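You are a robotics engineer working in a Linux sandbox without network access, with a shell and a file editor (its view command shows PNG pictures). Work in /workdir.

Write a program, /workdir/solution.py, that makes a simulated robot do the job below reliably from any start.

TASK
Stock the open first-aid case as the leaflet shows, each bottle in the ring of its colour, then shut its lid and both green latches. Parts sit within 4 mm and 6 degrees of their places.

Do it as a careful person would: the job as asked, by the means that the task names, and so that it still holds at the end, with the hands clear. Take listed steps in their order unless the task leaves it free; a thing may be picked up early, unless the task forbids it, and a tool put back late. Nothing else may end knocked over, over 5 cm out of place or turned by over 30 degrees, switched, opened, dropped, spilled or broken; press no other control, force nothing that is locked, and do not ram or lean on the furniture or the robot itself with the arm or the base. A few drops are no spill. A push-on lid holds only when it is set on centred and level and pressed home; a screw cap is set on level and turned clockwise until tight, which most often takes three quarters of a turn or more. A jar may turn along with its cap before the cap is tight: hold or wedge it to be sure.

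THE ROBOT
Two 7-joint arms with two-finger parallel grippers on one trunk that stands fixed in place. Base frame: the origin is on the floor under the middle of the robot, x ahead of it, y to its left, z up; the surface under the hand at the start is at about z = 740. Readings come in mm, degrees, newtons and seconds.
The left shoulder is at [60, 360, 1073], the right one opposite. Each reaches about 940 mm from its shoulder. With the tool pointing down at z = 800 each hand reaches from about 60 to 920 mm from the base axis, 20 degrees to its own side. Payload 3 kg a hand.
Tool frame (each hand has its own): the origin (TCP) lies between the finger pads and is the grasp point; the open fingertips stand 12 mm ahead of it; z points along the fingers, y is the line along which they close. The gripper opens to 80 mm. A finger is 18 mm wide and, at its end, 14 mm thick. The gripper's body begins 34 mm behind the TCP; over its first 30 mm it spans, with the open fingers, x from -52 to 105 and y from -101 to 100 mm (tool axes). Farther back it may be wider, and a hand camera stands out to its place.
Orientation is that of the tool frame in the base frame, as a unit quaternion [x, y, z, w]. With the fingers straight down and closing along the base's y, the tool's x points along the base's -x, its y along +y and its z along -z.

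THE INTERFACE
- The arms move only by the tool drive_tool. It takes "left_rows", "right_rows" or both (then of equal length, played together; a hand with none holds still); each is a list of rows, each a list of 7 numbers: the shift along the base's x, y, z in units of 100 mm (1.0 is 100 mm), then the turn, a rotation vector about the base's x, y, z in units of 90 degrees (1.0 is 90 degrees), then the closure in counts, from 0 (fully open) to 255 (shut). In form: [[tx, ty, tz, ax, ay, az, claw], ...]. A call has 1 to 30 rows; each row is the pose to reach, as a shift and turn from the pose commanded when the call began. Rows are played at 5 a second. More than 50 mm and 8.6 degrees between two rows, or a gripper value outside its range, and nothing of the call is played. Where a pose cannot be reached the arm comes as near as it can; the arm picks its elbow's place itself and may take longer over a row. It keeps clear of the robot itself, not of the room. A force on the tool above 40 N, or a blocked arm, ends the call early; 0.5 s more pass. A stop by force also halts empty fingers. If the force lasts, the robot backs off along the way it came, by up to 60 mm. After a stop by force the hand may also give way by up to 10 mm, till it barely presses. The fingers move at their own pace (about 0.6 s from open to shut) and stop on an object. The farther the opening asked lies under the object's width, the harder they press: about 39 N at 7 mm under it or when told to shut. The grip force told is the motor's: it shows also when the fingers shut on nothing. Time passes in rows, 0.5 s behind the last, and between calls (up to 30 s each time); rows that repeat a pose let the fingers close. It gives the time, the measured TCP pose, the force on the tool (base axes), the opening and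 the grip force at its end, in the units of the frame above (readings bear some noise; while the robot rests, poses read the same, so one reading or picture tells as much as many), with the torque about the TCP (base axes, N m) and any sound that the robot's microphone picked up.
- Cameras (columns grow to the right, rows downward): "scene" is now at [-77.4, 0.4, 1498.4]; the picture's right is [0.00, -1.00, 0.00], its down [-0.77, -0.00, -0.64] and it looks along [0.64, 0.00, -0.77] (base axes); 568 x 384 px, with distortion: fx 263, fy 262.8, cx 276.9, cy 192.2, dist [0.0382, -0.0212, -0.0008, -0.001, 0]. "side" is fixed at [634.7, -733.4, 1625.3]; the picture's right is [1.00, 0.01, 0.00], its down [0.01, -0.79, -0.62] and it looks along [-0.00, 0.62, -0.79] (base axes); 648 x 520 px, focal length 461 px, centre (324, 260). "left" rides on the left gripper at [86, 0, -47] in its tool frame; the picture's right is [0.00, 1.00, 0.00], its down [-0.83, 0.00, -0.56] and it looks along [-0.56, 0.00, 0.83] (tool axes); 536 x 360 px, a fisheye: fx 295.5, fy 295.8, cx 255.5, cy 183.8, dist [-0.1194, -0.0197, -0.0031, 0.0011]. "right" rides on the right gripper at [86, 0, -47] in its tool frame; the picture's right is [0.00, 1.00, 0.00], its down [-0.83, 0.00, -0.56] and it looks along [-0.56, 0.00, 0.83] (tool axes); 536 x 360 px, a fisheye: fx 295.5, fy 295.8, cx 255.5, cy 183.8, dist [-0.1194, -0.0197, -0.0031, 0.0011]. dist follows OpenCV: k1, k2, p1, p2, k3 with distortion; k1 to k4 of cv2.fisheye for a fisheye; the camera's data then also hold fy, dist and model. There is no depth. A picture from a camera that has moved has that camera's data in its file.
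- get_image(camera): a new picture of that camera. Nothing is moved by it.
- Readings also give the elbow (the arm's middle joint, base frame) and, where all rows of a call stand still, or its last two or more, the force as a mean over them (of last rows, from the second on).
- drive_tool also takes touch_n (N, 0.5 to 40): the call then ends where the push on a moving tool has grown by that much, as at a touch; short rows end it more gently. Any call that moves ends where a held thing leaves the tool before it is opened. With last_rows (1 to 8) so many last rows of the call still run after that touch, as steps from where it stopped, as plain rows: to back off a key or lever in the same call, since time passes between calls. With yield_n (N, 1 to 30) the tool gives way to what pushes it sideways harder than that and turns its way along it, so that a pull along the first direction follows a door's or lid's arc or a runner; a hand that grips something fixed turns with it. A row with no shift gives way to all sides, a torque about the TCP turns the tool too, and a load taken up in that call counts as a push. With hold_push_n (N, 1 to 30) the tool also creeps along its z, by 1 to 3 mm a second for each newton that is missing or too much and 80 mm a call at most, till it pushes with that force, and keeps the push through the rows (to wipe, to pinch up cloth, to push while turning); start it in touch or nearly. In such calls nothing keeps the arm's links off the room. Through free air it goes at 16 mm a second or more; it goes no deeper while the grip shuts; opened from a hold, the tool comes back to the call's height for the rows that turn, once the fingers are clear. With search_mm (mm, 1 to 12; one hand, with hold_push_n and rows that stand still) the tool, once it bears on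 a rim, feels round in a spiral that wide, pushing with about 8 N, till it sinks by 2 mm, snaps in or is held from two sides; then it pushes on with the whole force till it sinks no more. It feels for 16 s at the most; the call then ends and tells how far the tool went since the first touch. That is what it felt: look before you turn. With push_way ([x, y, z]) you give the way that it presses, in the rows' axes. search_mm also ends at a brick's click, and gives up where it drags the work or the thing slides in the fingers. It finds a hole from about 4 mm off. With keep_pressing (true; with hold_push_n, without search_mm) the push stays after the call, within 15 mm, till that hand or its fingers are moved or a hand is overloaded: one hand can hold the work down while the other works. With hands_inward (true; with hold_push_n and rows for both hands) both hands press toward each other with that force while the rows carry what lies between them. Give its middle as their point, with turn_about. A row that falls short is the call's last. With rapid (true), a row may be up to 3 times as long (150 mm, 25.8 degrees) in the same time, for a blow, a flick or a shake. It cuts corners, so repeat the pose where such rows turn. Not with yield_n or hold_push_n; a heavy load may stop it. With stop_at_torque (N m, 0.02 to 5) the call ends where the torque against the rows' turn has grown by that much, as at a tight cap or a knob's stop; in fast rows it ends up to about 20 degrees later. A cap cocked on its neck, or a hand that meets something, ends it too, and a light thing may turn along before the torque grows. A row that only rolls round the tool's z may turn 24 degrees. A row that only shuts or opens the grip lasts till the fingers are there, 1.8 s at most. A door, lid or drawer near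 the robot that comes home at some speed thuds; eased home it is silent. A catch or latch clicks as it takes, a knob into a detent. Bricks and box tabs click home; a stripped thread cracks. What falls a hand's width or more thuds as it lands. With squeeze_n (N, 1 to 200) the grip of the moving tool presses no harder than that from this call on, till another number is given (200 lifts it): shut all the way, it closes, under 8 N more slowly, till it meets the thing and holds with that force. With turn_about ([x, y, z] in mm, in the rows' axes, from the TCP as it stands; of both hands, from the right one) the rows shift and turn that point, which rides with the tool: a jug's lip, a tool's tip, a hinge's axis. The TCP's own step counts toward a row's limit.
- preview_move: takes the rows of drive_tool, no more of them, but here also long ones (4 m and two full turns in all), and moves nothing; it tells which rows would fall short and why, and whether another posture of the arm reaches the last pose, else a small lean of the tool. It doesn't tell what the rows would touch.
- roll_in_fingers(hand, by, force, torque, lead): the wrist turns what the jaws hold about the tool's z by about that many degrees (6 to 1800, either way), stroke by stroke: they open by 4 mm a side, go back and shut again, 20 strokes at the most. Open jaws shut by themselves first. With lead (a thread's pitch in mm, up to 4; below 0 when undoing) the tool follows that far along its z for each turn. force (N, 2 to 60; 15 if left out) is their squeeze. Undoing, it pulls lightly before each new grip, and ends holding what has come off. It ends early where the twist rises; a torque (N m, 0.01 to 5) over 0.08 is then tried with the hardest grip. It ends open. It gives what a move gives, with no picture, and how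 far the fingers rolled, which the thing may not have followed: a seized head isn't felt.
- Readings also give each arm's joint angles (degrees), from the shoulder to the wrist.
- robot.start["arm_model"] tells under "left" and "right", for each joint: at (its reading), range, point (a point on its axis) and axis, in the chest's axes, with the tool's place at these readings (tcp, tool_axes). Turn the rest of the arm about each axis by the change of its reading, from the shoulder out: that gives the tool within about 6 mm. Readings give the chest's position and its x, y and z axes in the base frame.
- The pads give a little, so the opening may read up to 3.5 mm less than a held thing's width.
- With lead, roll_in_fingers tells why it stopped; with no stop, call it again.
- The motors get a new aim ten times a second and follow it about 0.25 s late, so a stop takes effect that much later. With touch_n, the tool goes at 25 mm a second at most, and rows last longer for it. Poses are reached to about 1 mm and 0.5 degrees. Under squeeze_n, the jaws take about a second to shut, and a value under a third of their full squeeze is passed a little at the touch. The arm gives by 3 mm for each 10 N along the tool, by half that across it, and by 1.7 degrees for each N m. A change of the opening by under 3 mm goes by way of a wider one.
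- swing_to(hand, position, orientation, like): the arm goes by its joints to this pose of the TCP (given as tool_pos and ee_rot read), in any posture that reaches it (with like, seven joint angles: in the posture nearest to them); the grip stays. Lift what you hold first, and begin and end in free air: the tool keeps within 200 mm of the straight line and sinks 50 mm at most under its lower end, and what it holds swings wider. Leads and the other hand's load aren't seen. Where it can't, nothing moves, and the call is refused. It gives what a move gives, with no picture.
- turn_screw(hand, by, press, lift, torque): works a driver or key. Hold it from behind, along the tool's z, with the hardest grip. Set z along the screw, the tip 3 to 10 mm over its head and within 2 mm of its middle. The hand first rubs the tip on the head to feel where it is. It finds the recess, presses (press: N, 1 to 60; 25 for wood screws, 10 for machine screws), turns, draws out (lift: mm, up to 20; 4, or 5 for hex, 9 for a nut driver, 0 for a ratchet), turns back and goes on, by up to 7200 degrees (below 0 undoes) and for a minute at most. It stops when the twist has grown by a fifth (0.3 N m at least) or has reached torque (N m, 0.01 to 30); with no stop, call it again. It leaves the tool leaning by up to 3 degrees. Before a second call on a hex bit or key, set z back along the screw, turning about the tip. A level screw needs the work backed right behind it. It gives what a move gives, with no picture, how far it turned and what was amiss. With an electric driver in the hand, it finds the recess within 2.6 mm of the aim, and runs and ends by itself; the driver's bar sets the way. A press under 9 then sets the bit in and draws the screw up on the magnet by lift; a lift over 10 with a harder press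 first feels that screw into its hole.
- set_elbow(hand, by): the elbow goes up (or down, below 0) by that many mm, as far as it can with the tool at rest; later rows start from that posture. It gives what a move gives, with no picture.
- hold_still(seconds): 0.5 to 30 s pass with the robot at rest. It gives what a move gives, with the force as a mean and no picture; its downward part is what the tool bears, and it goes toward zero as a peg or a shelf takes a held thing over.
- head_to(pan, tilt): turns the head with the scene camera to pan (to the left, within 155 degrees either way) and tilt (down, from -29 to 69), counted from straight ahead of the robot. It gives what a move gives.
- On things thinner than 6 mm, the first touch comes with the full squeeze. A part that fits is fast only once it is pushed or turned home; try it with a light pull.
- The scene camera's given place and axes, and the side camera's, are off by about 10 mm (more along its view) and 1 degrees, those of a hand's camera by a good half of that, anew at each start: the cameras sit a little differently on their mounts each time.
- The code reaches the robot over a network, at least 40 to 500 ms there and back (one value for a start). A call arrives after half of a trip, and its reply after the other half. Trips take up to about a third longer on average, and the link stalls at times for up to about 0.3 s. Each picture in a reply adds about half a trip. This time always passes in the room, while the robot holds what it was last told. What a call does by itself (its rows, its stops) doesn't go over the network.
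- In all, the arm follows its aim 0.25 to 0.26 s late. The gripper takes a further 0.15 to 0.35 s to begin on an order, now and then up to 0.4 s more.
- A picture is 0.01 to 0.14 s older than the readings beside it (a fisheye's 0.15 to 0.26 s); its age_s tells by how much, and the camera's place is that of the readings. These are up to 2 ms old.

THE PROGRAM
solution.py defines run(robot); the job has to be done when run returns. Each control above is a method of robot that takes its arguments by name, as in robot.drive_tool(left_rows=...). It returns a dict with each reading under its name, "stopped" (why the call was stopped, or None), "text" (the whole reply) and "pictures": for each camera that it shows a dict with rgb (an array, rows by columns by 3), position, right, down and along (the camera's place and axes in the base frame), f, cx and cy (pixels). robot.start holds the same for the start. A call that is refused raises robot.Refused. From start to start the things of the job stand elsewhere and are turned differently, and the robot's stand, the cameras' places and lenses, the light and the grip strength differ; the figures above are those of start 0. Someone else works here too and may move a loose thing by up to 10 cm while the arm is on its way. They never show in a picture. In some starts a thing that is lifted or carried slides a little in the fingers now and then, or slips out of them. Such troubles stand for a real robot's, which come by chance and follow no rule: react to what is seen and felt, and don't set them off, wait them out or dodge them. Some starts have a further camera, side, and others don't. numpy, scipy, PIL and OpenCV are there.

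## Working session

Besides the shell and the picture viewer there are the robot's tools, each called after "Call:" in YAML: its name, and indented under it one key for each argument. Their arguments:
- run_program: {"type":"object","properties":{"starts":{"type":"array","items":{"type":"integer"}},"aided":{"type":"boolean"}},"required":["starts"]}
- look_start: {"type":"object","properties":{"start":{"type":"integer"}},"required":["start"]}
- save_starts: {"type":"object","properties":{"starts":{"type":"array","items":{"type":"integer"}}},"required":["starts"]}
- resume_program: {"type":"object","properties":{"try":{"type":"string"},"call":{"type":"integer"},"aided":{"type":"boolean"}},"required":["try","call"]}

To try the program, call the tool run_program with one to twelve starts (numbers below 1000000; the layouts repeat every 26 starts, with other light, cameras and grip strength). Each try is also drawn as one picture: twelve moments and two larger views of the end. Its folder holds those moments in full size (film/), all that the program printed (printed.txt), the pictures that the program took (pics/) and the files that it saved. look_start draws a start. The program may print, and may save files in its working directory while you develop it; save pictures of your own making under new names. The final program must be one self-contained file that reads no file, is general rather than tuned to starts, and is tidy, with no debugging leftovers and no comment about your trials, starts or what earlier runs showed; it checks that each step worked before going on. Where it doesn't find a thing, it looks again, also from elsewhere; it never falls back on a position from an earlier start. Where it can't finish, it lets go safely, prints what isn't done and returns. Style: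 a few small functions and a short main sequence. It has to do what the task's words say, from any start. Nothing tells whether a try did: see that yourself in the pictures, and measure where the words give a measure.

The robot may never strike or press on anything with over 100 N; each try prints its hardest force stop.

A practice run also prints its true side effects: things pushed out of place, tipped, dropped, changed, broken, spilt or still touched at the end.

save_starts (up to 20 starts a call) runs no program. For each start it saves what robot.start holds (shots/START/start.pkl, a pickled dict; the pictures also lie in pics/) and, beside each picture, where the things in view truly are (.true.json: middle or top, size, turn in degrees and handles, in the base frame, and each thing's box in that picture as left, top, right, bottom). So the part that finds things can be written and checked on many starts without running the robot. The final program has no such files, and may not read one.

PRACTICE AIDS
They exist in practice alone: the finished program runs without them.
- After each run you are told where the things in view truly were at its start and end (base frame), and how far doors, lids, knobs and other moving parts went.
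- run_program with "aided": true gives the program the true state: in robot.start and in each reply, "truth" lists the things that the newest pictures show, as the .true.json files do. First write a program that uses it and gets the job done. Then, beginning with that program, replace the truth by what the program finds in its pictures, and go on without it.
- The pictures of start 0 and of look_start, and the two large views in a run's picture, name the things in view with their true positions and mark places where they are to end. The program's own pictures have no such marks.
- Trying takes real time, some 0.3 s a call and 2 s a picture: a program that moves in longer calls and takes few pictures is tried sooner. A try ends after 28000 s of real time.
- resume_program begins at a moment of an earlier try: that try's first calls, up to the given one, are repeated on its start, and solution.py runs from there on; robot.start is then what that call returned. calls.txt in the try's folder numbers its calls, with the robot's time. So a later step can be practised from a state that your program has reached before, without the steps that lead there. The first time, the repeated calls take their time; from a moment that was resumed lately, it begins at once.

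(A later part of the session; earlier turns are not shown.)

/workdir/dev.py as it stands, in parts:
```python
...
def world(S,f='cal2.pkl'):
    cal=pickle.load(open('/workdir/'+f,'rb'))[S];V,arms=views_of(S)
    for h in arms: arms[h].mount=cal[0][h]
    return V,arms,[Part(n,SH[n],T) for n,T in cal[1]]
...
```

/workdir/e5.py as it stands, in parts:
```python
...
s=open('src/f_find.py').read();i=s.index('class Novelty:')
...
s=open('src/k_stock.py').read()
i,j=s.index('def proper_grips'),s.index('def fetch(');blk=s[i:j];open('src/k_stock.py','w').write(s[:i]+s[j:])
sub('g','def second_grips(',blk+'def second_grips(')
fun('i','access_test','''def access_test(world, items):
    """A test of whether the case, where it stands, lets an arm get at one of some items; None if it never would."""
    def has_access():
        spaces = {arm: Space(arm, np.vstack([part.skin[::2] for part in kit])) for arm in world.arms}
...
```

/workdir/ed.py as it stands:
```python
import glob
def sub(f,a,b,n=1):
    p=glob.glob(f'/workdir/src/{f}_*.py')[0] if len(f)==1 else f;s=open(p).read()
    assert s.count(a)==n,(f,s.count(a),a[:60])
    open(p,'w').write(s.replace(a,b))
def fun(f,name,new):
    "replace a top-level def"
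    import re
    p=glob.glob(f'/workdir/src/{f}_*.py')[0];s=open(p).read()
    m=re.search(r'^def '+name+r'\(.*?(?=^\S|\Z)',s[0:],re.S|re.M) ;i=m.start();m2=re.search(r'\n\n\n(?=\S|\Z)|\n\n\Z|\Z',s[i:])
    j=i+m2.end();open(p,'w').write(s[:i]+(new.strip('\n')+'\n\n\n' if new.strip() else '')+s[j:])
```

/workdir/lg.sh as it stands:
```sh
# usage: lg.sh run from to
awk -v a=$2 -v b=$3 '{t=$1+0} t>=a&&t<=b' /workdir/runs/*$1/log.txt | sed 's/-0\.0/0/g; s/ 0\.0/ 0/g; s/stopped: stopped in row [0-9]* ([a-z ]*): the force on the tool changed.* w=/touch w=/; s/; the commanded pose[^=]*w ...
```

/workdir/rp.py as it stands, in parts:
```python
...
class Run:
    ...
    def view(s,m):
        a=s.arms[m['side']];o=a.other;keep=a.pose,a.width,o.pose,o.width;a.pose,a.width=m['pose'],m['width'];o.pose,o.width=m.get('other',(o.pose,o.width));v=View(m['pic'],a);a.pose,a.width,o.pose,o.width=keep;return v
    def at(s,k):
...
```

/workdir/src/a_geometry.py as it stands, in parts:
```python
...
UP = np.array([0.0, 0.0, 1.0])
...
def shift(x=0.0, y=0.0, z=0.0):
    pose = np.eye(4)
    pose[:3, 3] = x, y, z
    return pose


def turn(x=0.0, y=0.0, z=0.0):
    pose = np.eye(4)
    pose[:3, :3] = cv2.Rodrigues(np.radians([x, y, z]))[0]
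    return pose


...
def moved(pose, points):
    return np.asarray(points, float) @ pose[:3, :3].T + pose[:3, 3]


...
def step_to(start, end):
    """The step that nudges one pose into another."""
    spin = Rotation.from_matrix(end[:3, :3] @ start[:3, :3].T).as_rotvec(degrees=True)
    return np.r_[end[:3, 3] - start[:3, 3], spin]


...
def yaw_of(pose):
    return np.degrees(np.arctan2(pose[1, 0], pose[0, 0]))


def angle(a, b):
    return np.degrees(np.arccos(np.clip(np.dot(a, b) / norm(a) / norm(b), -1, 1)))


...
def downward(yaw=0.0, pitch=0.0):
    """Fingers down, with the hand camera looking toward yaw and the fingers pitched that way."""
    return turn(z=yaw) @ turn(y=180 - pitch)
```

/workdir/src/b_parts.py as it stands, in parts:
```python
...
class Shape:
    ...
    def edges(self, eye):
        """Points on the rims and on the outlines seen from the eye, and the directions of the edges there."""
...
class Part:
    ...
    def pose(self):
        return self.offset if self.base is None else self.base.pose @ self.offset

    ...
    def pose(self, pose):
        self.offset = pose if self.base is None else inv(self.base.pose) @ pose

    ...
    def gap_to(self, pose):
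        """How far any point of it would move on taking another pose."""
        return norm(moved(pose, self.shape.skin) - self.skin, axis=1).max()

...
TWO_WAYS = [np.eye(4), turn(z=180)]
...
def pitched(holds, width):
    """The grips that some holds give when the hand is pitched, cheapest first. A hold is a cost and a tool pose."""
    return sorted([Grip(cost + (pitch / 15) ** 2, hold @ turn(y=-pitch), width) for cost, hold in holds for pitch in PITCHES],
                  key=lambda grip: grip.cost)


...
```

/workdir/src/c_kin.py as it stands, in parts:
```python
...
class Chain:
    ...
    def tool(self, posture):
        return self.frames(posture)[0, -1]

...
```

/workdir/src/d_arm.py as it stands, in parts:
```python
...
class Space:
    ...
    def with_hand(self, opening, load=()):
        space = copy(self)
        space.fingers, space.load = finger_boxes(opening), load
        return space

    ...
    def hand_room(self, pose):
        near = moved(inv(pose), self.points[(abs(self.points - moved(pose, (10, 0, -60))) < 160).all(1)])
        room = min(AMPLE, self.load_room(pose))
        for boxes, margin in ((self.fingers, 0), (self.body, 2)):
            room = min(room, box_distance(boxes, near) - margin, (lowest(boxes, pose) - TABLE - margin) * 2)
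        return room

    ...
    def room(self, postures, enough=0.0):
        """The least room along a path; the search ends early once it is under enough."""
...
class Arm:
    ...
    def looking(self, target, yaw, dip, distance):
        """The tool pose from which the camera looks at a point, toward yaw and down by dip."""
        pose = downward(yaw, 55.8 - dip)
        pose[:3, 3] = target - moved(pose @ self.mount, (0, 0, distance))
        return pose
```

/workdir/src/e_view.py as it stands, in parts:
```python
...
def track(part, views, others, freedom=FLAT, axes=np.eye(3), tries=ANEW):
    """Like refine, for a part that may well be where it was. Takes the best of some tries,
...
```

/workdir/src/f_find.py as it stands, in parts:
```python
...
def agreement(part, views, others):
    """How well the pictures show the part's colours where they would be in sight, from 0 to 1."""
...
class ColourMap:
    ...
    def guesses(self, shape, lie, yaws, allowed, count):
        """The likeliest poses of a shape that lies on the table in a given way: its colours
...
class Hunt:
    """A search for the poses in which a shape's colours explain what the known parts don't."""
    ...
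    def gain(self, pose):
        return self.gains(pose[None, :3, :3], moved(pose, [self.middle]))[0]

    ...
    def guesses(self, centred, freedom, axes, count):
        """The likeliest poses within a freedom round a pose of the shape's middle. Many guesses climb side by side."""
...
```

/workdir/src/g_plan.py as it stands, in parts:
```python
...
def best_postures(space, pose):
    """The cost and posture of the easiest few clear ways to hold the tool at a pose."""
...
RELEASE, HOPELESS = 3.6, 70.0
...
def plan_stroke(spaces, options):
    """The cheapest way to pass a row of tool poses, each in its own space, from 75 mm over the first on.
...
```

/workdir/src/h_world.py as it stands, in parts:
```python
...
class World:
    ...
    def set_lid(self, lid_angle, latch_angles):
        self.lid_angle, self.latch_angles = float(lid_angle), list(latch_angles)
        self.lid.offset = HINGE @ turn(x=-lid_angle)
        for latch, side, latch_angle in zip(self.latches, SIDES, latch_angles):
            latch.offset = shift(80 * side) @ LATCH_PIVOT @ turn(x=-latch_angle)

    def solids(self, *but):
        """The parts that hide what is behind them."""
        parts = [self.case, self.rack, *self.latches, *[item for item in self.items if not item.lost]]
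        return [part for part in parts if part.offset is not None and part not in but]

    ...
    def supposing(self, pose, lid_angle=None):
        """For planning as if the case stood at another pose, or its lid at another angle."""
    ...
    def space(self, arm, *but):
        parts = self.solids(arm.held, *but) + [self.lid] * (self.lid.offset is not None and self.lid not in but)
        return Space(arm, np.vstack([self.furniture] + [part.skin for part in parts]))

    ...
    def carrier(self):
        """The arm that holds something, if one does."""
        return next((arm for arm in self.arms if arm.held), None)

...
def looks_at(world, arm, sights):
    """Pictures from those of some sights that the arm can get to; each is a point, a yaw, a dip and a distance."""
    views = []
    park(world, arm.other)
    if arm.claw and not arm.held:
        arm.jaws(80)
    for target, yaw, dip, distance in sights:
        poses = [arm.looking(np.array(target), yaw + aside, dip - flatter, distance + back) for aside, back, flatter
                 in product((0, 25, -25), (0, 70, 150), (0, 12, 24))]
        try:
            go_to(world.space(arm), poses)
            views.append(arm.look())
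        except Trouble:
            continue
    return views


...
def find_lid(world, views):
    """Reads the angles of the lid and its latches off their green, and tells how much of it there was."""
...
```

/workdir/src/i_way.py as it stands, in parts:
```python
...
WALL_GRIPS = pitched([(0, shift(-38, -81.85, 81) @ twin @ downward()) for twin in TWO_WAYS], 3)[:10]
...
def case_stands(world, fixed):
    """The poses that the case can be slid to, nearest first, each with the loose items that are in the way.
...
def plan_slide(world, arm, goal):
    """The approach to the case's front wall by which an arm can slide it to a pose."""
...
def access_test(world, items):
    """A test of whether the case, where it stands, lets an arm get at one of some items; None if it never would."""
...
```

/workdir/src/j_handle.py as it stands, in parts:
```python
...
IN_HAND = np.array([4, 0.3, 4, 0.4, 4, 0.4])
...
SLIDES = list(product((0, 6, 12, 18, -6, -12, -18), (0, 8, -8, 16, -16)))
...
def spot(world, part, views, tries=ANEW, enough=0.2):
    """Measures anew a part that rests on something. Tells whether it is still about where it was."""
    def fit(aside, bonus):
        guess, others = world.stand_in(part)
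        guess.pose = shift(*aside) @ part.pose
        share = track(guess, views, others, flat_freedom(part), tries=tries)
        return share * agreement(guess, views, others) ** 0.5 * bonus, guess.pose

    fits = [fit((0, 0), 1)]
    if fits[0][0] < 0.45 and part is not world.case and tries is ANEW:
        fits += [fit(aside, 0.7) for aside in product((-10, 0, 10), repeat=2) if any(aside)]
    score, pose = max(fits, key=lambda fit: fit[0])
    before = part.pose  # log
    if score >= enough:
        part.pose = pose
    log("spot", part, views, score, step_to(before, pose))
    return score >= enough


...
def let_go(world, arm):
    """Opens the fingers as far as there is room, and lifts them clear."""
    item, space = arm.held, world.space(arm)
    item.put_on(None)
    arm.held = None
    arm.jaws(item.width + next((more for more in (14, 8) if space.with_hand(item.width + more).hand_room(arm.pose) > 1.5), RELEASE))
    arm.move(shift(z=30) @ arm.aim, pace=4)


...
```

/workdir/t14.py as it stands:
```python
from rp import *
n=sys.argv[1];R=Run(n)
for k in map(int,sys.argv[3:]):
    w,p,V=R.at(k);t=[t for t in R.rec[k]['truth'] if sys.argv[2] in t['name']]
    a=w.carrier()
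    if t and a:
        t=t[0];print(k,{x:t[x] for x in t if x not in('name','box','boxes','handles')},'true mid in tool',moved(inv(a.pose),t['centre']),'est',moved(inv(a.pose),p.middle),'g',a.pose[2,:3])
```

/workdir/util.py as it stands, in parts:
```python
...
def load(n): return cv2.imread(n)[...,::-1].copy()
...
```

```bash
cd /workdir && python t14.py 028_start75 'low div' 12 16 22 | cut -c1-20,75-250; for s in 71 76; do echo == $s; grep -n -B6 -A4 "40 N\|above 40\|force on the tool was\|overload" runs/028_start$s/log.txt | sed 's/-0\.0/0/g; s/ 0\.0/ 0/g' | cut -c1-260 | head -16; done; echo; sh lg.sh 028_start66 1500 1600 150 | tail -8
```

```text
12 {'centre': [635.0.0, 'tilt': 0, 'foot_top_z': [819.0, 861.0]} true mid in tool [ 0.19  0.1  18.6 ] est [ 2.29 -0.   18.77] g [ 0.01  0.   -1.  ]
16 {'centre': [635.0.0, 'tilt': 1, 'foot_top_z': [744.0, 788.0]} true mid in tool [ 0.56  0.53 18.61] est [ 2.38  0.1  18.74] g [ 0.01 -0.   -1.  ]
22 {'centre': [635.0.0, 'tilt': 6, 'foot_top_z': [855.0, 914.0]} true mid in tool [ 0.74 -0.1  18.52] est [ 5.43  0.13 16.56] g [-0.1  -0.01 -0.99]
== 71
257-1519s #231 spot tray 0.51 [0.1 -0.1 0 0 0 0]
258-1519s #232 load gauze bandage 0.82 0.82 [0.0 0 0 0 0.1 0] err[0.4 -0.1 -0.3]
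259-1532s #233 spot case 0.52 [0.1 -0.1 0 0 0 0] err[1.1 -0.4 0.1]
260-1532s #234 spot tray 0.53 [-0.2 -0.1 0 0 0 0.1]
261-1532s #235 load gauze bandage 0.81 0.81 [0.0 0 0 0.1 0 0] err[0.3 0 -0.5]
262-1532s #236 down gauze bandage 6 18 [0.0 0 0 0 0 0] 0.42 0.90
263:1534s stopped: stopped in row 1 (right hand): the force on the tool passed its limit at 40 N (the readings are from after the stop); the commanded pose is now the measured one w=32.1 at [440.9, -12.7, 829.2]
264-1542s #237 spot case 0.55 [2.2 1.1 0 0 0 0.2] err[2.3 0.7 0.1]
265-1542s #238 spot tray 0.57 [-0.1 -0.4 0 0 0 0.1]
266-1542s #239 insp gauze bandage 0.72 0.87 [-0.8 0.6 0 0 0 -0.2] [1.0 0.2] 0.72 err[0.1 0.1 0.1]
267-1542s #240 plan blue roll right direct 11.00 [0.0 0 20.0]
== 76
215-1000s #200 spot tray 0.47 [0 -0.1 0 0 0 0]
216-1000s #201 load gauze bandage 0.81 0.81 [0.0 0 0 0.1 0 0.1] err[0 -0.7 -0.1]
217-1009s #202 spot case 0.42 [-0.1 -0.1 0 0 0 0] err[1.0 0.7 0]
218-1009s #203 spot tray 0.44 [-0.1 -0.1 0 0 0 0]
219-1009s #204 load gauze bandage 0.79 0.79 [-0.1 0 0 0.1 0 0.1] err[-0.2 -0.9 -0.7]
220-1009s #205 down gauze bandage 6 18 [0.0 0 0 0 0 0] 0.45 0.61
221:1010s stopped: stopped in row 1 (right hand): the force on the tool passed its limit at 40 N (the readings are from after the stop); the commanded pose is now the measured one w=31.9 at [500.5, 78.9, 828.8]
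222-1016s #206 spot case 0.52 [1.1 0.4 0 0 0 -0.3] err[2.1 1.1 0]
223-1016s #207 spot tray 0.50 [0.1 0.2 0 0 0 0]
224-1016s #208 insp gauze bandage 0.64 0.79 [0.1 0 0 0 0 0.5] [0.1 0.5] 0.69 err[0.9 0.4 -0.1]
225-1016s #209 plan blue roll right direct 11.16 [0.0 0 20.0]

1538s #330 spot case 0.51 [-0.1 0 0 0 0 -0.1] err[0.0 0.2 0.2]
1545s #331 pinch case right 2.83 45.00 0.80
1569s #332 home case [-80.4 -113.8 86.2] 45.20
```

```bash
cd /workdir && cat src/g_plan.py
```

```text
# ---------------------------------------------------------------- planning moves

def tightness(room):
    return 12 / (np.maximum(room, 0) + 1)


def best_postures(space, pose):
    """The cost and posture of the easiest few clear ways to hold the tool at a pose."""
    postures = space.arm.chain.postures(pose)
    costs = space.arm.awkwardness(postures) + abs(postures - space.arm.posture).max(1) / 200
    easiest = np.argsort(costs)[:40]
    if not len(easiest):
        return []
    rooms = space.link_room(postures[easiest])
    costs = costs[easiest] + tightness(rooms / 2)
    return [(costs[index], postures[easiest[index]]) for index in np.argsort(costs) if rooms[index] > 0][:5:2]


def lifts(space, posture):
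    """Clear paths up from a posture, to several heights, with their lengths."""
    chain = space.arm.chain
    pose = chain.tool(posture)
    inward = unit((chain.shoulder - pose[:3, 3]) * [1, 1, 0])
    enough = min(space.room(posture[None], -99) - 1, 2)
    found = [(0, posture[None])]
    for height in (50, 110, 180, 260, 350):
        for back in (0, 50, 120) * bool(pose[2, 3] + height < TABLE + 560):
            path = chain.follow(posture, shift(*(UP * height + inward * back)) @ pose)
            if path is not None and space.room(path[::-2], enough) >= enough:
                found.append((height + back, path))
                break
    return found


def crossings(ups, downs, chance):
    """Ways to try from any of some paths up to any of some paths down, each with the room it should have:
    straight across at first, then by a detour."""
    ways = [(up, down) for (_, up), (_, down) in sorted(product(ups, downs), key=lambda way: way[0][0] + way[1][0])]
    for enough, (up, down) in product((AMPLE, 12, 5), ways):
        yield enough, up, [up[-1], down[-1]], down
    for enough in np.linspace(15, 1, 200):
        up, down = ways[chance.integers(len(ways))]
        detour = up[-1] + (down[-1] - up[-1]) * chance.uniform(0, 1, 7) + chance.normal(0, 10, 7)
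        yield enough, up, [up[-1], detour, down[-1]], down


def through(stops, weights):
    """Postures on the way through some others, after the first; the larger the weights of the joints, the more."""
    return np.vstack([np.linspace(start, end, int(norm((end - start) * weights)) + 2)[1:] for start, end in zip(stops, stops[1:])])


def clear_ways(space, posture):
    """Clear ways to a posture, lowest first: a path up, postures to swing through, and a path down."""
    arm = space.arm
    for enough, up, stops, down in crossings(lifts(space, arm.posture), lifts(space, posture), arm.chance):
        path = np.vstack([stops[0], through(stops, np.array([6, 5, 5, 5, 3, 3, 1.5]) / 10)])
        if arm.chain.slack(stops[1]) > 1 and space.room(path, enough) >= enough:
            yield up, through(stops, np.array([2, 2, 2, 2, 2, 2, 1]) / 170), down


def travel(space, posture):
    """Takes the arm to a posture by the lowest clear way, or by others where the robot balks at it."""
    arm, space = space.arm, space.beside(space.arm.other.posture)
    for skipped in (0, 1, 3, 8, 0):
        ways = list(islice(clear_ways(space, posture), skipped + 1))
        if not ways:
            break
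        up, stops, down = ways[-1]
        with suppress(Balked):
            arm.move(*[arm.chain.tool(top) for top in up[1:][-1:]])
            for stop in stops:
                arm.swing(stop, insist=skipped == 8)
            return arm.move(*[arm.chain.tool(end) for end in down[:-1][:1]])
    arm.shunned.append(posture)
    raise Trouble("there is no clear way for the arm")


def go_to(space, poses):
    """Takes the tool to the first of some poses that it can get to."""
    space = space.beside(space.arm.other.posture)
    for pose in poses:
        if pose is space.arm.pose:
            return None
        for _, posture in best_postures(space, pose)[:1]:
            if space.room(posture[None], 15) >= 15:
                return travel(space, posture)
    raise Trouble("the arm cannot get there")


class Approach:
    """A way into a tool pose: the shifts from the pose to pass and the postures on the way, outermost first."""

    def __init__(self, cost, shifts=(), postures=(), twin=None):
        self.cost, self.shifts, self.postures, self.twin = cost, shifts, postures, twin

    def __bool__(self):
        return len(self.shifts) > 0


def way_out(space, loaded, pose, posture, shifts):
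    """The room and the postures on a way out of a pose. The load counts after the first leg."""
    room, postures = AMPLE, [posture]
    for step in [shifts[0] * 0.8 + shifts[-1] * 0.2] + [shifts[-1] + UP * height for height in range(0, 280, 45)]:
        room = min(room, loaded.hand_room(shift(*step) @ pose)) if room > 0 else room
    for index, step in enumerate(shifts):
        path = space.arm.chain.follow(postures[-1], shift(*step) @ pose) if room > 0 else None
        if path is None:
            return -1, None
        room = min(room, (loaded if index else space).room(path[1:]))
        postures += list(path[1:])
    return room, np.array(postures)


def best_approach(space, loaded, options, exits, bound):
    """The cheapest approach to any of some options, each a cost, a tool pose and the twin it is for."""
    best = Approach(bound)
    starts = [(cost + effort, pose, twin, posture) for cost, pose, twin in options
              for effort, posture in best_postures(space, pose)]
    for cost, pose, twin, posture in sorted(starts, key=lambda start: start[0])[:18]:
        for detour, shifts in exits(pose):
            if cost + detour + 1.5 < best.cost and next(space.patience, None):
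                room, postures = way_out(space, loaded, pose, posture, shifts)
                if room > 0 and cost + detour + tightness(room) < best.cost:
                    best = Approach(cost + detour + tightness(room), shifts[::-1], postures[::-1], twin)
    return best


def within_reach(arm, pose, roll=8):
    """Whether the arm reaches a pose that points down, with the jaws no more than roll degrees off the level."""
    return pose[2, 2] < -0.4 and abs(pose[2, 1]) < np.sin(np.radians(roll)) and len(arm.chain.postures(pose)) > 0


RELEASE, HOPELESS = 3.6, 70.0


def pick_opening(width):
    return min(width + (16 if width < 40 or 50 < width < 54 else 10), 80)


def load_points(item, grip):
    """Points on an item in the frame of the tool that grips it."""
    return moved(inv(grip.pose), item.shape.skin[::3])


def plan_pick(space, item, grip, takes, bound):
    """The approach to a grip on an item, taken in any of some ways. It is first lifted out of what it stands in."""
    def exits(pose):
        aside = [turn(z=yaw)[:3, 0] * far + UP * 22 for far in (70, 130) for yaw in range(0, 360, 45)]
        ways = [(0, UP * 47), (1, pose[:3, 2] * -70), *[(3, step) for step in aside if item.base is None]]
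        return [(cost, [first, first + step]) for cost, step in ways]

    first = UP * (28 if item.base is None else max(TABLE + 100 - item.skin[:, 2].min(), 28))
    empty, loaded = space.with_hand(pick_opening(grip.width)), space.with_hand(grip.width, load_points(item, grip))
    takes = [(cost, item.pose @ twin @ grip.pose, twin) for cost, twin in takes]
    rooms = [(empty.hand_room(take[1]), *take) for take in takes if within_reach(space.arm, take[1], 55)]
    options = [(cost + tightness(room), pose, twin) for room, cost, pose, twin in rooms if room > 0.5]
    return best_approach(empty, loaded, options, exits, bound)


def release_height(space, item, width, pose):
    """How far above a tool pose the fingers first have room to let go, and that room; None if too high."""
    empty = space.with_hand(width + RELEASE)
    if empty.hand_room(shift(z=item.drop) @ pose) > 0.4:
        for height in range(0, item.drop + 1, 2):
            room = empty.hand_room(shift(z=height) @ pose)
            if room > 0.4:
                return height, room
    return None


def plan_place(space, item, grip, frame, berths, bound=HOPELESS):
    """The approach for letting an item go over any of some berths in a frame."""
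    def exits(pose):
        return [(0, [UP * max(TABLE + 125 - moved(pose, loaded.load)[:, 2].min(), 60)])]

    loaded, options = space.with_hand(grip.width, load_points(item, grip)), []
    for berth in berths:
        pose = frame @ berth @ grip.pose
        release = within_reach(space.arm, pose) and release_height(space, item, grip.width, pose)
        if release:
            options.append((release[0] / 4 + tightness(release[1]) / 3, shift(z=release[0]) @ pose, berth))
    return best_approach(space.with_hand(grip.width + RELEASE), loaded, options, exits, bound)


def plan_fetch(space, item, grips, takes, direct, bound):
    """The best of some grips on an item and the approach to it, or None. A direct grip also suits the item's seat."""
    best = None
    for grip in grips:
        if grip.cost + 7 > bound:
            break
        if space.with_hand(pick_opening(grip.width)).clears(moved(inv(grip.pose), item.shape.skin)):
            pick, cost = plan_pick(space, item, grip, takes, bound - grip.cost - 3), grip.cost
            if pick and direct:
                place = plan_place(space, item, grip, item.host.pose, item.berths, bound - cost - pick.cost)
                cost, pick = cost + place.cost, place and pick
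            if pick:
                pick.cost += cost
                best, bound = (grip, pick), pick.cost - 1
    return best


def cross_holds(item):
    """Ways to close the jaws across a piece of an item: a point in it, a direction, the width there,
    and how far the fingertips may reach past the point."""
    (x, y, _), (length, breadth, height) = item.shape.middle, item.shape.size
    if item.round and height < 60:
        yield from [(item.shape.middle, UP * end, height, -6) for end in SIDES]
    whole = [block("", x, y, (0, height), length / 2, breadth / 2)[1]] * (not item.round)
    for x, y, low, high, half_x, half_y, corner, _ in np.unique([*item.shape.pieces, *whole], axis=0):
        halves, is_disc = np.array([half_x, half_y, (high - low) / 2]), corner == half_x
        for across in [twin[:3, 0] for twin in ROUND] if is_disc else [*np.eye(3), *-np.eye(3)]:
            width, free = 2 * (corner if is_disc else abs(across) @ halves), UP if is_disc else 1 - abs(across)
            if width < 72 and high - low > 3:
                for point in product(*[spread(-span, span, 16) for span in np.maximum(halves - 8, 0) * free]):
                    yield np.add(point, (x, y, (low + high) / 2)), across, width, min(halves[free > 0].min() / 2, 6)


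def rough_grips(space, item):
    """Grips on any piece of an item that the hand has room for, however it lies."""
    down = -item.pose[2, :3]
    for (point, across, width, depth), pitch in product(cross_holds(item), range(-60, 61, 15)):
        if abs(across @ down) < (0.2 if item.round else 0.8):
            aside = unit(np.cross(across, down))
            pose = posed(np.c_[aside, across, np.cross(aside, across)], point) @ turn(y=pitch) @ shift(z=depth - 12)
            if (space.with_hand(pick_opening(width)).hand_room(item.pose @ pose) > 0.5
                    and space.with_hand(width + 4.5).clears(moved(inv(pose), item.shape.skin))):
                yield Grip((pitch / 25) ** 2 + abs(across @ down) * 10 + norm(point - item.shape.middle) / 12, pose, width)


def stances(item, grip):
    """The poses in which an item can be stood on the table by a grip; none if the hand would have to point up or aside."""
    lie = min((item.lies[0] @ twin for twin in item.twins), key=lambda lie: abs((lie @ grip.pose)[2, 1]) + (lie @ grip.pose)[2, 2])
    tool = lie @ grip.pose
    fits = tool[2, 2] < -0.45 and abs(tool[2, 1]) < 0.135 and lowest(np.r_[HAND_BOXES, [CAMERA_BOX], FINGER_BOXES], tool) > 3
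    return [twin @ lie for twin in ROUND] * int(fits)


def proper_grips(space, item):
    return [grip for grip in item.grips if stances(item, grip)], item.takes


def any_grips(space, item):
    """All grips on an item as it lies, and how to take them. Those by which it can be stood up are cheaper."""
    grips = [grip._replace(cost=grip.cost + 10 * (not stances(item, grip)) + 8 * (item.round and abs(grip.pose[2, 1])))
             for grip in rough_grips(space, item)]
    return sorted(grips, key=lambda grip: grip.cost), [(0, np.eye(4))]


def direct_grips(space, item):
    return item.grips, item.takes


def second_grips(space, item, grip):
    """The proper grips that the other hand has room for while an item is held by a grip, cheapest first."""
    first, second = moved(grip.pose, hand_shape(pick_opening(grip.width)).skin), space.with_hand(pick_opening(item.grips[0].width))
    for (cost, pose, width), twin in product(item.grips, item.twins[::1 + 2 * item.round]):
        pose = twin @ pose
        if (angle(pose[:3, 2], grip.pose[:3, 2]) > 65 and second.clears(moved(inv(pose), first), 8)
                and second.clears(moved(inv(pose), item.shape.skin))):
            yield Grip(cost, pose, width)


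def plan_stroke(spaces, options):
    """The cheapest way to pass a row of tool poses, each in its own space, from 75 mm over the first on.
    Each option is a cost, the poses and the twin it is for."""
    best, arm = Approach(HOPELESS), spaces[0].arm
    for cost, poses, twin in options:
        if cost + 4 < best.cost and all(space.hand_room(pose) > 1 for space, pose in zip(spaces, poses)):
            for _, posture in best_postures(spaces[0], shift(z=75) @ poses[0]):
                postures, room = [posture], AMPLE
                for space, pose in zip(spaces, poses):
                    path = arm.chain.follow(postures[-1], pose) if room > 1 else None
                    room = -1 if path is None else min(room, space.room(path[-1:]))
                    postures += [] if path is None else [path[-1]]
                total = cost + arm.awkwardness(np.array(postures)).max() + tightness(room)
                if room > 1 and total < best.cost:
                    best = Approach(total, [UP * 75, UP * 20], postures, twin)
    return best
```

```bash
cd /workdir && grep -n "gauze\|GAUZE" src/b_parts.py | cut -c1-220; grep -h "down gauze" runs/028*/log.txt | awk '{print $6,$7}' | sort | uniq -c; cat > t15.py <<'E'
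from rp import *
for n,k in (('028_start71',236),('028_start76',205)):
    R=Run(n);w,p,V=R.at(k);a=w.carrier();s=w.space(a)
    print(moved(inv(w.case.pose),a.pose[:3,3]),a.pose[2,:3],a.width,p.width)
    for more in (3.6,8,14): print(more,np.array([s.with_hand(p.width+more).hand_room(shift(z=h)@a.pose) for h in (-4,-2,0,2,4,6)]))
    print([ (t['name'][:9],t['centre'],t['foot_top_z']) for t in R.rec[k]['truth'] if 'gauze' in t['name'] or 'case' in t['name']])
    print([ (t['name'][:9],t['centre'],t['foot_top_z']) for t in R.rec[k+1]['truth'] if 'gauze' in t['name'] or 'case' in t['name']])
E
python t15.py
```

```text
145:GAUZE = Shape(disc("white", 0, 0, (-61, 61), 11), *[disc(colour, 0, 0, (low, high), 14.3) for colour, low, high in (
270:    def gauze(x):
272:        return Item("gauze bandage", GAUZE, tray, shift(x, 0, 4) @ on_side(14, 0), either_end(0), 28, holds,
287:            [tray], [gauze(-16), gauze(-56)], [roll(*tape, 4, 20, 26) for tape in tapes],
      3 6 10
      5 6 18
      2 6 20
      2 6 8
      2 8 10
      1 8 14
      4 8 18
      2 8 20
      1 8 8
[-108.77   -0.32   89.52] [-0.  0. -1.] 26.9 28
3.6 [-1.41  0.59  2.59  3.57  5.    6.73]
8 [-1.41  0.59  0.71  2.18  4.13  5.76]
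14 [-2.29 -1.93  0.06  0.96  2.38  4.29]
[('first-aid', [543.0, 21.0, 780.0], [740.0, 820.0]), ('sleeved g', [440.0, -12.0, 825.0], [810.0, 839.0]), ('sleeved g', [478.0, -3.0, 806.0], [791.0, 821.0])]
[('first-aid', [544.0, 21.0, 780.0], [740.0, 820.0]), ('sleeved g', [441.0, -12.0, 806.0], [791.0, 821.0]), ('sleeved g', [481.0, -2.0, 806.0], [791.0, 821.0])]
[-109.62    0.72   89.85] [ 0.   -0.01 -1.  ] 27.0 28
3.6 [-1.4   0.59  1.62  3.11  4.96  6.76]
8 [-1.41 -0.75  0.75  2.63  3.81  5.49]
14 [-3.24 -1.25 -0.52  0.91  2.91  4.91]
[('first-aid', [600.0, 122.0, 780.0], [740.0, 820.0]), ('sleeved g', [537.0, 93.0, 806.0], [791.0, 821.0]), ('sleeved g', [501.0, 79.0, 825.0], [810.0, 839.0])]
[('first-aid', [600.0, 122.0, 780.0], [740.0, 820.0]), ('sleeved g', [539.0, 94.0, 806.0], [792.0, 820.0]), ('sleeved g', [501.0, 79.0, 806.0], [791.0, 821.0])]
```

```bash
cd /workdir && sh lg.sh 028_start66 1480 1600 150 | tail -8; tail -12 runs/028_start66/calls.txt | cut -c1-200; cat > t15.py <<'E'
from rp import *
R=Run('028_start66');w,p,V=R.at(332);m=R.d['views'][-1];print(m['t'],m['side']);v=R.view(m)
print(w.lid_angle,find_lid(w,[v]),w.lid_angle,w.latch_angles)
for a in w.arms: a.posture=a.parked;a.pose=a.chain.tool(a.parked)
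middle = np.mean([part.middle for part in (w.case, *w.latches)], axis=0)
for arm in w.arms:
    s=w.space(arm);yaw=yaw_of(w.case.pose) + 90 + 40 * arm.mirror
    out=[]
    for aside, back, flatter in product((0, 25, -25), (0, 70, 150), (0, 12, 24)):
        pose=arm.looking(middle,yaw+aside,58-flatter,380+back);b=best_postures(s,pose);out.append(round(s.room(b[0][1][None],15)) if b else '-')
    print(arm.side,yaw,out)
E
python t15.py
```

```text
1485s #325 review blue roll 0.62 [1.1 0]
1485s #326 review pink roll 0.55 [0.5 0]
1485s #327 review beige roll 0.35 [1.3 0]
1498s #328 spot case 0.62 [0.4 0.2 0 0 0 0] err[0.1 0.2 0.2]
1498s #329 lid case 1.43 106.00 [63.0 49.5]
1538s #330 spot case 0.51 [-0.1 0 0 0 0 -0.1] err[0.0 0.2 0.2]
1545s #331 pinch case right 2.83 45.00 0.80
1569s #332 home case [-80.4 -113.8 86.2] 45.20
886 1558.7 s drive_tool
887 1560.4 s drive_tool
888 1567.0 s drive_tool
889 1568.8 s drive_tool
890 1570.5 s drive_tool
891 1572.7 s drive_tool
892 1573.8 s hold_still
893 1574.0 s get_image
894 1575.3 s drive_tool
895 1577.8 s swing_to
896 1580.0 s swing_to
897 1581.9 s drive_tool
1573.8 right
106.0 0.92152995 4.0 [np.float64(57.0), np.float64(49.5)]
left 119.04637059669153 ['-', '-', '-', '-', '-', '-', '-', '-', '-', '-', '-', '-', '-', '-', '-', '-', '-', '-', '-', '-', '-', '-', '-', '-', '-', '-', '-']
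right 199.04637059669153 ['-', '-', '-', '-', '-', '-', '-', '-', '-', '-', '-', '-', '-', '-', '-', '-', '-', '-', '-', '-', '-', '-', '-', '-', '-', '-', '-']
```

```bash
cd /workdir && grep -h "heard" runs/028*/log.txt | cut -d' ' -f2- | sort | uniq -c; grep -n -A3 -B3 "heard" runs/028_start74/log.txt | cut -c1-120 | tail -22; cat > t15.py <<'E'
from rp import *
R=Run('028_start66');w,p,V=R.at(332);w.set_lid(0,[60,60])
for a in w.arms: a.posture=a.parked;a.pose=a.chain.tool(a.parked)
middle = np.mean([part.middle for part in (w.case, *w.latches)], axis=0)
for arm in w.arms:
    s=w.space(arm);yaw=yaw_of(w.case.pose) + 90 + 40 * arm.mirror
    for dip,dist in ((58,380),(58,280),(70,380),(70,280),(80,330)):
      out=[]
      for aside in range(-100,101,25):
        pose=arm.looking(middle,yaw+aside,dip,dist);b=best_postures(s,pose);out.append(round(s.room(b[0][1][None],15)) if b else '-')
      print(arm.side,round(yaw),dip,dist,out)
E
python t15.py
```

```text
     18 heard: click
      3 heard: thud
499-2139s #446 home case [-80.3 -114.4 87.6] 45.10
500-2161s #447 spot case 0.33 [-0.6 1.0 0.0 -0.0 0.0 0.0] err[-1.0 1.9 0.2]
501-2161s #448 lid case 1.38 0.00 [73.5 13.5]
502:2183s heard: click
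503-2184s #449 latch case right 2.99 False [-0.1 0.7 -0.6 0.2 0.2 0.2]
504-2202s #450 spot case 0.32 [-0.0 0.2 0.0 -0.0 0.0 0.0] err[-0.1 2.1 0.2]
505-2202s #451 lid case 1.28 1.00 [0.0 18.0]
506:2227s heard: click
507-2228s #452 latch case left 3.03 False [0.1 -0.5 0.9 0.1 0.0 -0.1]
508-2246s #453 spot case 0.33 [-0.4 -0.2 0.0 -0.0 0.0 -0.2] err[-0.4 1.8 0.2]
509-2246s #454 lid case 1.28 0.00 [0.0 0.0]
left 119 58 380 [25, '-', '-', '-', '-', '-', '-', '-', '-']
left 119 58 280 [25, '-', '-', '-', '-', '-', '-', '-', '-']
left 119 70 380 ['-', '-', '-', '-', '-', '-', '-', '-', '-']
left 119 70 280 ['-', '-', '-', '-', 25, 25, 25, 25, '-']
left 119 80 330 ['-', '-', '-', 25, 25, 25, 25, 25, 25]
right 199 58 380 [25, 25, '-', '-', '-', '-', '-', '-', 25]
right 199 58 280 [25, 25, 25, 25, '-', 25, 25, 25, 25]
right 199 70 380 [25, 25, 25, 25, 25, 25, 25, 25, 25]
right 199 70 280 [25, 25, 25, 25, 25, 25, 25, 25, 25]
right 199 80 330 [25, 25, 25, 25, 25, 25, 25, 25, 25]
```

```bash
cd /workdir && grep " way \| slid \| seek \|TROUBLE\| sweep\| drag" runs/028_start61/log.txt | cut -c1-150; cat src/i_way.py
```

```text
373s #48 TROUBLE case a move was stopped: stopped in row 5 (left hand): the held thing left the tool; the commanded pose is now the measured one
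395s #50 seek syrup carton False 0.75 [-11.7 -4.0 -5.0] 0.00 False err[-0.3 -0.6 0.0]
509s #71 drag syrup carton [6.6 0.3 0.0 0.0 -0.0 -0.5] None
584s #87 way case [] [-200.0 0.0 0.0 -0.0 -0.0 -20.0]
648s #90 slid case 3.40 None
1670s #318 seek blue roll True 0.37 [0.1 0.4 -12.7] 0.00 False err[0.5 -1.5 0.3]
1723s #319 sweep blue roll []
1723s #320 TROUBLE case the blue roll cannot be found or got at
1781s #322 seek blue roll True 0.36 [3.8 -2.9 -12.7] 0.00 False err[-2.7 1.5 0.3]
1832s #323 sweep blue roll []
1832s #324 TROUBLE case the blue roll cannot be found or got at
1888s #326 seek blue roll True 0.37 [2.9 -1.5 -12.7] 0.00 False err[-2.8 1.8 0.3]
1939s #327 sweep blue roll []
1939s #328 TROUBLE case the blue roll cannot be found or got at
1995s #330 seek blue roll True 0.38 [3.1 -1.1 -12.7] 0.00 False err[-2.1 1.8 0.3]
2045s #331 sweep blue roll []
2045s #332 TROUBLE case the blue roll cannot be found or got at
2101s #334 seek blue roll True 0.39 [3.7 -1.4 -12.7] 0.00 False err[-2.4 2.2 0.3]
2151s #335 sweep blue roll []
2151s #336 TROUBLE case the blue roll cannot be found or got at
2208s #338 seek blue roll False 0.40 [2.2 3.1 -12.7] 0.00 False err[0.9 0.8 0.3]
2208s #339 TROUBLE case the blue roll cannot be found or got at
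2271s #341 seek blue roll True 0.38 [-0.3 -0.2 -12.7] 0.00 False err[0.9 0.8 0.3]
2319s #342 sweep blue roll []
2319s #343 TROUBLE case the blue roll cannot be found or got at
2375s #345 seek blue roll True 0.38 [2.9 -2.5 -12.7] 0.00 False err[-2.2 2.7 0.3]
2427s #346 sweep blue roll []
2427s #347 TROUBLE case the blue roll cannot be found or got at
2483s #349 seek blue roll True 0.39 [3.2 -2.8 -12.7] 0.00 False err[-2.8 2.2 0.3]
2535s #350 sweep blue roll []
2535s #351 TROUBLE case the blue roll cannot be found or got at
# ---------------------------------------------------------------- making way

WALL_GRIPS = pitched([(0, shift(-38, -81.85, 81) @ twin @ downward()) for twin in TWO_WAYS], 3)[:10]
WALL_OPENING = 12


def slide_path(start, end):
    step = step_to(start, end)
    return [nudged(start, step * share) for share in spread(0, 1, 1 / (norm(step * [1, 1, 0, 0, 0, 4]) / 15 + 1))]


def case_stands(world, fixed):
    """The poses that the case can be slid to, nearest first, each with the loose items that are in the way.
    Those with none come first."""
    start, kit = world.case.pose, world.kit()
    own = cKDTree(moved(inv(start), np.vstack([world.case.skin, world.lid.skin])))
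    loose = [item for item in world.solids(*kit, *fixed) if isinstance(item, Item)]
    groups = [np.vstack([world.furniture] + [part.skin[::5] for part in world.solids(*kit, *loose)])] + [item.skin[::5] for item in loose]
    points, firsts = np.vstack(groups), np.cumsum([0] + [len(group) for group in groups[:-1]])

    def gaps(pose):
        return np.minimum.reduceat(own.query(moved(inv(pose), points), distance_upper_bound=25)[0], firsts)

    least, crowded = np.minimum(gaps(start) - 1, 15), []
    steps = [np.array([x, y, 0, 0, 0, yaw]) for x, y, yaw in product(range(-320, 161, 40), range(-200, 201, 40), range(-60, 61, 20))]
    for step in sorted(steps, key=lambda step: norm(step * [1, 1, 0, 0, 0, 4]))[1:]:
        pose = nudged(start, step)
        handy = max(norm((pose[:3, 3] - arm.chain.shoulder)[:2]) for arm in world.arms) < 770
        if handy and world.on_table(moved(pose, CASE.rims[:, :3]), 20).all() and gaps(pose)[0] > 15:
            hit = np.any([gaps(between) < least for between in slide_path(start, pose)], axis=0)
            if not hit.any():
                yield pose, []
            elif not hit[0]:
                crowded.append((pose, [item for item, is_hit in zip(loose, hit[1:]) if is_hit]))
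    yield from sorted(crowded, key=lambda stand: sum(norm(item.shape.size) for item in stand[1]))


def plan_slide(world, arm, goal):
    """The approach to the case's front wall by which an arm can slide it to a pose."""
    path = slide_path(world.case.pose, goal)[:-1:3] + [goal]
    spaces = []
    for pose in path + [goal]:
        with world.supposing(pose):
            spaces.append(world.space(arm).with_hand(WALL_OPENING))
    return plan_stroke(spaces, [(cost, [pose @ grip for pose in path + [shift(z=90) @ goal]], grip) for cost, grip, _ in WALL_GRIPS])


def access_test(world, items):
    """A test of whether the case, where it stands, lets an arm get at one of some items; None if it never would."""
    def has_access():
        spaces = {arm: Space(arm, np.vstack([part.skin[::2] for part in kit])) for arm in world.arms}
        return any(spaces[arm].with_hand(pick_opening(width)).room(pick.postures[::-3], 12) >= 12 for arm, width, pick in picks)

    kit, picks = world.kit(), []
    for item, arm in product([item for item in items if item not in kit], world.arms):
        space = world.space(arm, item, *kit)
        grips, takes = (any_grips if item.tilt > 10 else direct_grips)(space, item)
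        plans = ((arm, grip.width, plan_pick(space, item, grip, takes, 30 + grips[0].cost - grip.cost)) for grip in grips)
        picks += islice((plan for plan in plans if plan[2]), 6)
    return has_access if picks else None


def plan_way(world, suits, fixed):
    """Seeks a stand for the case that suits, without disturbing some fixed items. Gives the items that are
    in the way, the stand, and the arm and approach for sliding it there; or None."""
    deadline = time.process_time() + 100
    for pose, in_the_way in case_stands(world, fixed):
        with world.supposing(pose):
            suitable = suits()
        for arm in world.arms_for(world.case.middle) * suitable:
            approach = plan_slide(world, arm, pose)
            if approach:
                return in_the_way, pose, arm, approach
        if time.process_time() > deadline:
            break
    return None
```

```bash
cd /workdir && cat > t15.py <<'E'
from rp import *
R=Run('028_start61');w,p,V=R.at(319)
it=[i for i in w.items if i.name=='blue roll' and not i.seated][0]
print(it.lost,it.middle,moved(inv(w.case.pose),it.middle),[i.name for i in w.items if not i.seated])
for a in w.arms: a.posture=a.parked;a.pose=a.chain.tool(a.parked)
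t0=time.time();su=access_test(w,[it]);print(su,time.time()-t0)
n=0;k=0
for pose,way in case_stands(w,[it]):
    with w.supposing(pose): ok=su()
    n+=1
    if ok:
        k+=1
        if k<12 or k%10==0: print(step_to(w.case.pose,pose),[i.name for i in way],[round(plan_slide(w,a,pose).cost) for a in w.arms],round(time.time()-t0))
    if time.time()-t0>150: break
print(n,k)
for a in w.arms: print([round(w.space(a).with_hand(12).hand_room(w.case.pose@g),1) for _,g,_ in WALL_GRIPS])
E
python t15.py
```

```text
False [ 451.28 -135.48  752.3 ] [-54.57 118.57  12.35] ['blue roll']
<function access_test.<locals>.has_access at 0x7fa69020ff60> 1.4229447841644287
[  0. 160.   0.   0.   0.   0.] [] [70, 70] 4
[ 40. 160.   0.   0.   0.   0.] [] [70, 70] 4
[ 80. 120.   0.   0.   0.  20.] [] [70, 70] 5
[120. 120.   0.   0.   0.   0.] [] [70, 70] 5
[  0. 160.   0.  -0.  -0. -20.] [] [70, 70] 5
[  0. 160.   0.   0.   0.  20.] [] [70, 70] 6
[ 80. 160.   0.   0.   0.   0.] [] [70, 70] 6
[-40. 160.   0.   0.   0.  20.] [] [70, 70] 6
[ 40. 160.   0.  -0.  -0. -20.] [] [70, 70] 7
[ 40. 160.   0.   0.   0.  20.] [] [70, 70] 7
[120. 120.   0.   0.   0.  20.] [] [70, 70] 8
[ 80. 200.   0.   0.   0.   0.] [] [70, 70] 10
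[ 40. 160.   0.  -0.  -0. -40.] [] [70, 70] 11
[  0. 200.   0.  -0.  -0. -40.] [] [70, 70] 12
[ 40. 120.   0.  -0.  -0. -60.] [] [70, 70] 13
[160.  40.   0.   0.   0.  60.] [] [70, 70] 15
[160. 120.   0.  -0.  -0. -60.] [] [70, 70] 16
188 79
[np.float64(0.9), np.float64(0.9), np.float64(0.9), np.float64(0.9), np.float64(0.9), np.float64(0.9), np.float64(0.9), np.float64(0.6), np.float64(0.6), np.float64(0.9)]
[np.float64(0.9), np.float64(0.9), np.float64(0.9), np.float64(0.9), np.float64(0.9), np.float64(0.9), np.float64(0.9), np.float64(0.6), np.float64(0.6), np.float64(0.9)]
```

```bash
cd /workdir && sed -n '/^class Hunt/,$p' src/f_find.py; cat > b1.py <<'E'
from rp import *
import dev
out=[]
for d in sorted(glob.glob('runs/02[578]_*')):
    try: R=Run(d[5:])
    except Exception as e: continue
    for k,r in enumerate(R.rec):
        if r['tag']=='load' and r['truth'] and r['views']:
            a=r['bases'][r['idx']]
            if any(m['side']!=a for m in r['views']):
                w,p,V=R.at(k);arm=w.carrier();p.imprint=None;p.width=arm.width+1
                c=[t for t in r['truth'] if all(x in t['name'] for x in p.name.split())]
                if not c: continue
                t=min(c,key=lambda t:norm(p.middle-t['centre']))
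                others,axes=w.solids(p),arm.pose[:3,:3]
                hunt=Hunt(V,p.shape,others)
                starts=[(0,p.pose)]+[(1,g) for g in hunt.guesses(p.centred,(20,0,20,0,25,0),axes,3)]+[(2,arm.pose@shift(*axes[2]*[-s,0,-s])@turn(y=u)@p.offset) for s,u in SLIDES]
                rows=[]
                for kind,s in starts:
                    g=copy(p);g.pose=s;sh=track(g,V,others,IN_HAND,axes)
                    tilt=angle(g.pose[:3,2],UP);tt=t['tilt'] if 'gauze' not in p.name else tilt
                    rows.append((kind,sh,p.gap_to(g.pose),hunt.gain(g.pose),norm(g.middle-t['centre']),abs(tilt-tt),sum(len(v.edges(g,others)[0]) for v in V),agreement(g,V,others)))
                out.append((d[5:],k,p.name,len(V),np.array(rows)))
pickle.dump(out,open('b1.pkl','wb'));print(len(out))
E
timeout 570 python b1.py
```

```text
class Hunt:
    """A search for the poses in which a shape's colours explain what the known parts don't."""

    def __init__(self, views, shape, others):
        self.chance, self.middle = np.random.default_rng(0), shape.middle
        some = self.chance.choice(len(shape.skin), 200)
        self.skin, self.normals, self.hues = shape.skin[some] - shape.middle, shape.normals[some], hue_numbers(shape)[some]
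        self.sights = [(view, *novelty(view, others)) for view in views]

    def gains(self, turns, places):
        """What is gained by supposing the shape with each of some turns, its middle at each of some places."""
        points, normals = [rows @ turns.transpose(0, 2, 1) for rows in (self.skin, self.normals)]
        points, total = points + places[:, None], 0
        for view, nearest, gains in self.sights:
            rays, cells = view.eye - points, cells_of(view, points)
            depths = norm(rays, axis=-1)
            facing = np.maximum((rays * normals).sum(-1) / depths, 0)
            total = total + (facing * (depths < nearest[cells] + 6) * gains[(*cells, self.hues)]).mean(-1)
        return total - np.maximum(TABLE - points[..., 2].min(1), 0) / 200

    def gain(self, pose):
        return self.gains(pose[None, :3, :3], moved(pose, [self.middle]))[0]

    def stepped(self, turns, places, steps):
        """Some turns and places, each after each of as many of some steps."""
        count = len(steps) // len(turns)
        spins = Rotation.from_rotvec(steps[:, 3:], degrees=True).as_matrix()
        return spins @ turns.repeat(count, 0), places.repeat(count, 0) + steps[:, :3]

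    def guesses(self, centred, freedom, axes, count):
        """The likeliest poses within a freedom round a pose of the shape's middle. Many guesses climb side by side."""
        axes, strides = np.kron(np.eye(2), axes), np.repeat([1, 230 / norm(np.ptp(self.skin, axis=0))], 3) * np.sign(freedom)
        turns, places = self.stepped(centred[None, :3, :3], centred[None, :3, 3], self.chance.normal(0, freedom, (6000, 6)) @ axes.T)
        best = np.argsort(-self.gains(turns, places))[:5 * count]
        for scale in np.geomspace(20, 0.8, 18):
            steps = self.chance.normal(0, strides * scale, (len(best), 30, 6)) * np.linspace(0, 1, 30)[:, None]
            turns, places = self.stepped(turns[best], places[best], steps.reshape(-1, 6) @ axes.T)
            scores = self.gains(turns, places)
            best = scores.reshape(-1, 30).argmax(1) + np.arange(len(best)) * 30
        return [posed(turns[index], places[index]) @ shift(*-self.middle) for index in best[np.argsort(-scores[best])][:count]]
```

```bash
cd /workdir && mkdir -p b1 && sed -i "s#^for d in sorted(glob.glob('runs/02\[578\]_\*')):#for d in sorted(glob.glob('runs/02[578]_*'))[::-1][int(sys.argv[1])::2]:\n    out=[]#; s#^pickle.dump(out,open('b1.pkl','wb'));print(len(out))#    pickle.dump(out,open('b1/'+d[5:],'wb'))#" b1.py && cp -r src src_bak5 && (nohup python b1.py 0 >b1a.txt 2>&1 &) && (nohup python b1.py 1 > b1b.txt 2>&1 &) ; sleep 5; cat > e8.py <<'E'
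from ed import *
sub('g','''                return height, room
''','''                return height + max(3 - room, 0) * (height > 0), room
''')
sub('j','hand_room(arm.pose) > 1.5), RELEASE)','hand_room(arm.pose) > 2.5), RELEASE)')
sub('i','''WALL_GRIPS = pitched([(0, shift(-38, -81.85, 81) @ twin @ downward()) for twin in TWO_WAYS], 3)[:10]
''','''WALL_GRIPS = pitched([(0, shift(-38, -81.85, 81) @ twin @ downward()) for twin in TWO_WAYS], 3)[:10]
''')
sub('i','''    return plan_stroke(spaces, [(cost, [pose @ grip for pose in path + [shift(z=90) @ goal]], grip) for cost, grip, _ in WALL_GRIPS])
''','''    grips = [(cost, shift(z=2 * world.tray.seated) @ grip) for cost, grip, _ in WALL_GRIPS]
    return plan_stroke(spaces, [(cost, [pose @ grip for pose in path + [shift(z=90) @ goal]], grip) for cost, grip in grips])
''')
sub('h','''    for target, yaw, dip, distance in sights:
        poses = [arm.looking(np.array(target), yaw + aside, dip - flatter, distance + back) for aside, back, flatter
                 in product((0, 25, -25), (0, 70, 150), (0, 12, 24))]
''','''    leeway = list(product((0, 25, -25), (0, 70, 150), (0, 12, 24)))
    if len(world.furniture):
        leeway += product((0, 25, -25, 50, -50, 90, -90), (0, -80), (0, -12, -22))
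    for target, yaw, dip, distance in sights:
        poses = [arm.looking(np.array(target), yaw + aside, dip - flatter, distance + back) for aside, back, flatter in leeway]
''')
sub('j','''    fits = [fit((0, 0), 1)]
    if fits''','''    if not views:
        return False
    fits = [fit((0, 0), 1)]
    if fits''')
E
python e8.py; grep -n "heard" runs/028_start74/printed.txt | head -3; python - <<'E'
import pickle
d=pickle.load(open('/workdir/runs/028_start74/rec.pkl','rb'));print([k for k in d['start'] if 'left' not in k])
E
sed -n 160,290p src/b_parts.py | sed -n '/^class Item/,/^def /p'
```

```text
['stopped', 'text', 'time_s', 'right_tool_pos', 'right_ee_rot', 'right_ft_force', 'right_ft_torque', 'right_gripper_width', 'right_finger_force', 'right_joint angles', 'right_elbow', 'chest position', 'chest axes', 'head pan, tilt', 'truth', 'arm_model']
class Item(Part):
    """A thing to stock. It belongs at a seat in its host, and looks the same when turned by any of its twins.
    Where the fingers have no room at the seat, it may be let go up to drop mm higher and leeway mm along
    the host's x. It may be picked up tipped by play degrees."""

    def __init__(self, name, shape, host, seat, twins, width, holds, lies=ONE_WAY, drop=0, leeway=0.0, play=0.0):
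        super().__init__(name, shape)
        self.host, self.seat, self.twins, self.width, self.lies = host, seat, twins, width, lies
        self.drop, self.round, self.grips = drop, len(twins) >= len(ROUND), pitched(holds, width)
        self.seated, self.tries, self.shoves = False, 0, 0
        self.berths = [shift(aside) @ seat @ twin for aside in {0.0, leeway} for twin in twins]
        self.takes = [(abs(tip), twin @ turn(x=tip)) for tip in {0.0, play, -play} for twin in twins]

    @property
    def grip(self):
        """The grip by which it is held."""
        return Grip(0, inv(self.offset), self.width)

    @property
    def tilt(self):
        """By how much it leans from the way that it is to lie."""
        return min(angle((self.pose @ twin @ inv(self.lies[0]))[:3, 2], UP) for twin in self.twins)

    def miss(self):
        """How far the item is from its seat, in mm and in degrees."""
        seat = self.host.pose @ self.seat
        if self.round:
            tilt = min(angle((seat @ twin)[:3, 2], self.pose[:3, 2]) for twin in self.twins)
        else:
            tilt = min(norm(step_to(seat @ twin, self.pose)[3:]) for twin in self.twins)
        return np.array([norm(moved(seat, self.shape.middle) - self.middle), tilt])

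    def check_seat(self):
        self.seated = not self.lost and self.base is self.host and (self.miss() < (3.0, 4.5)).all()


def either_end(height, ways=ROUND):
```

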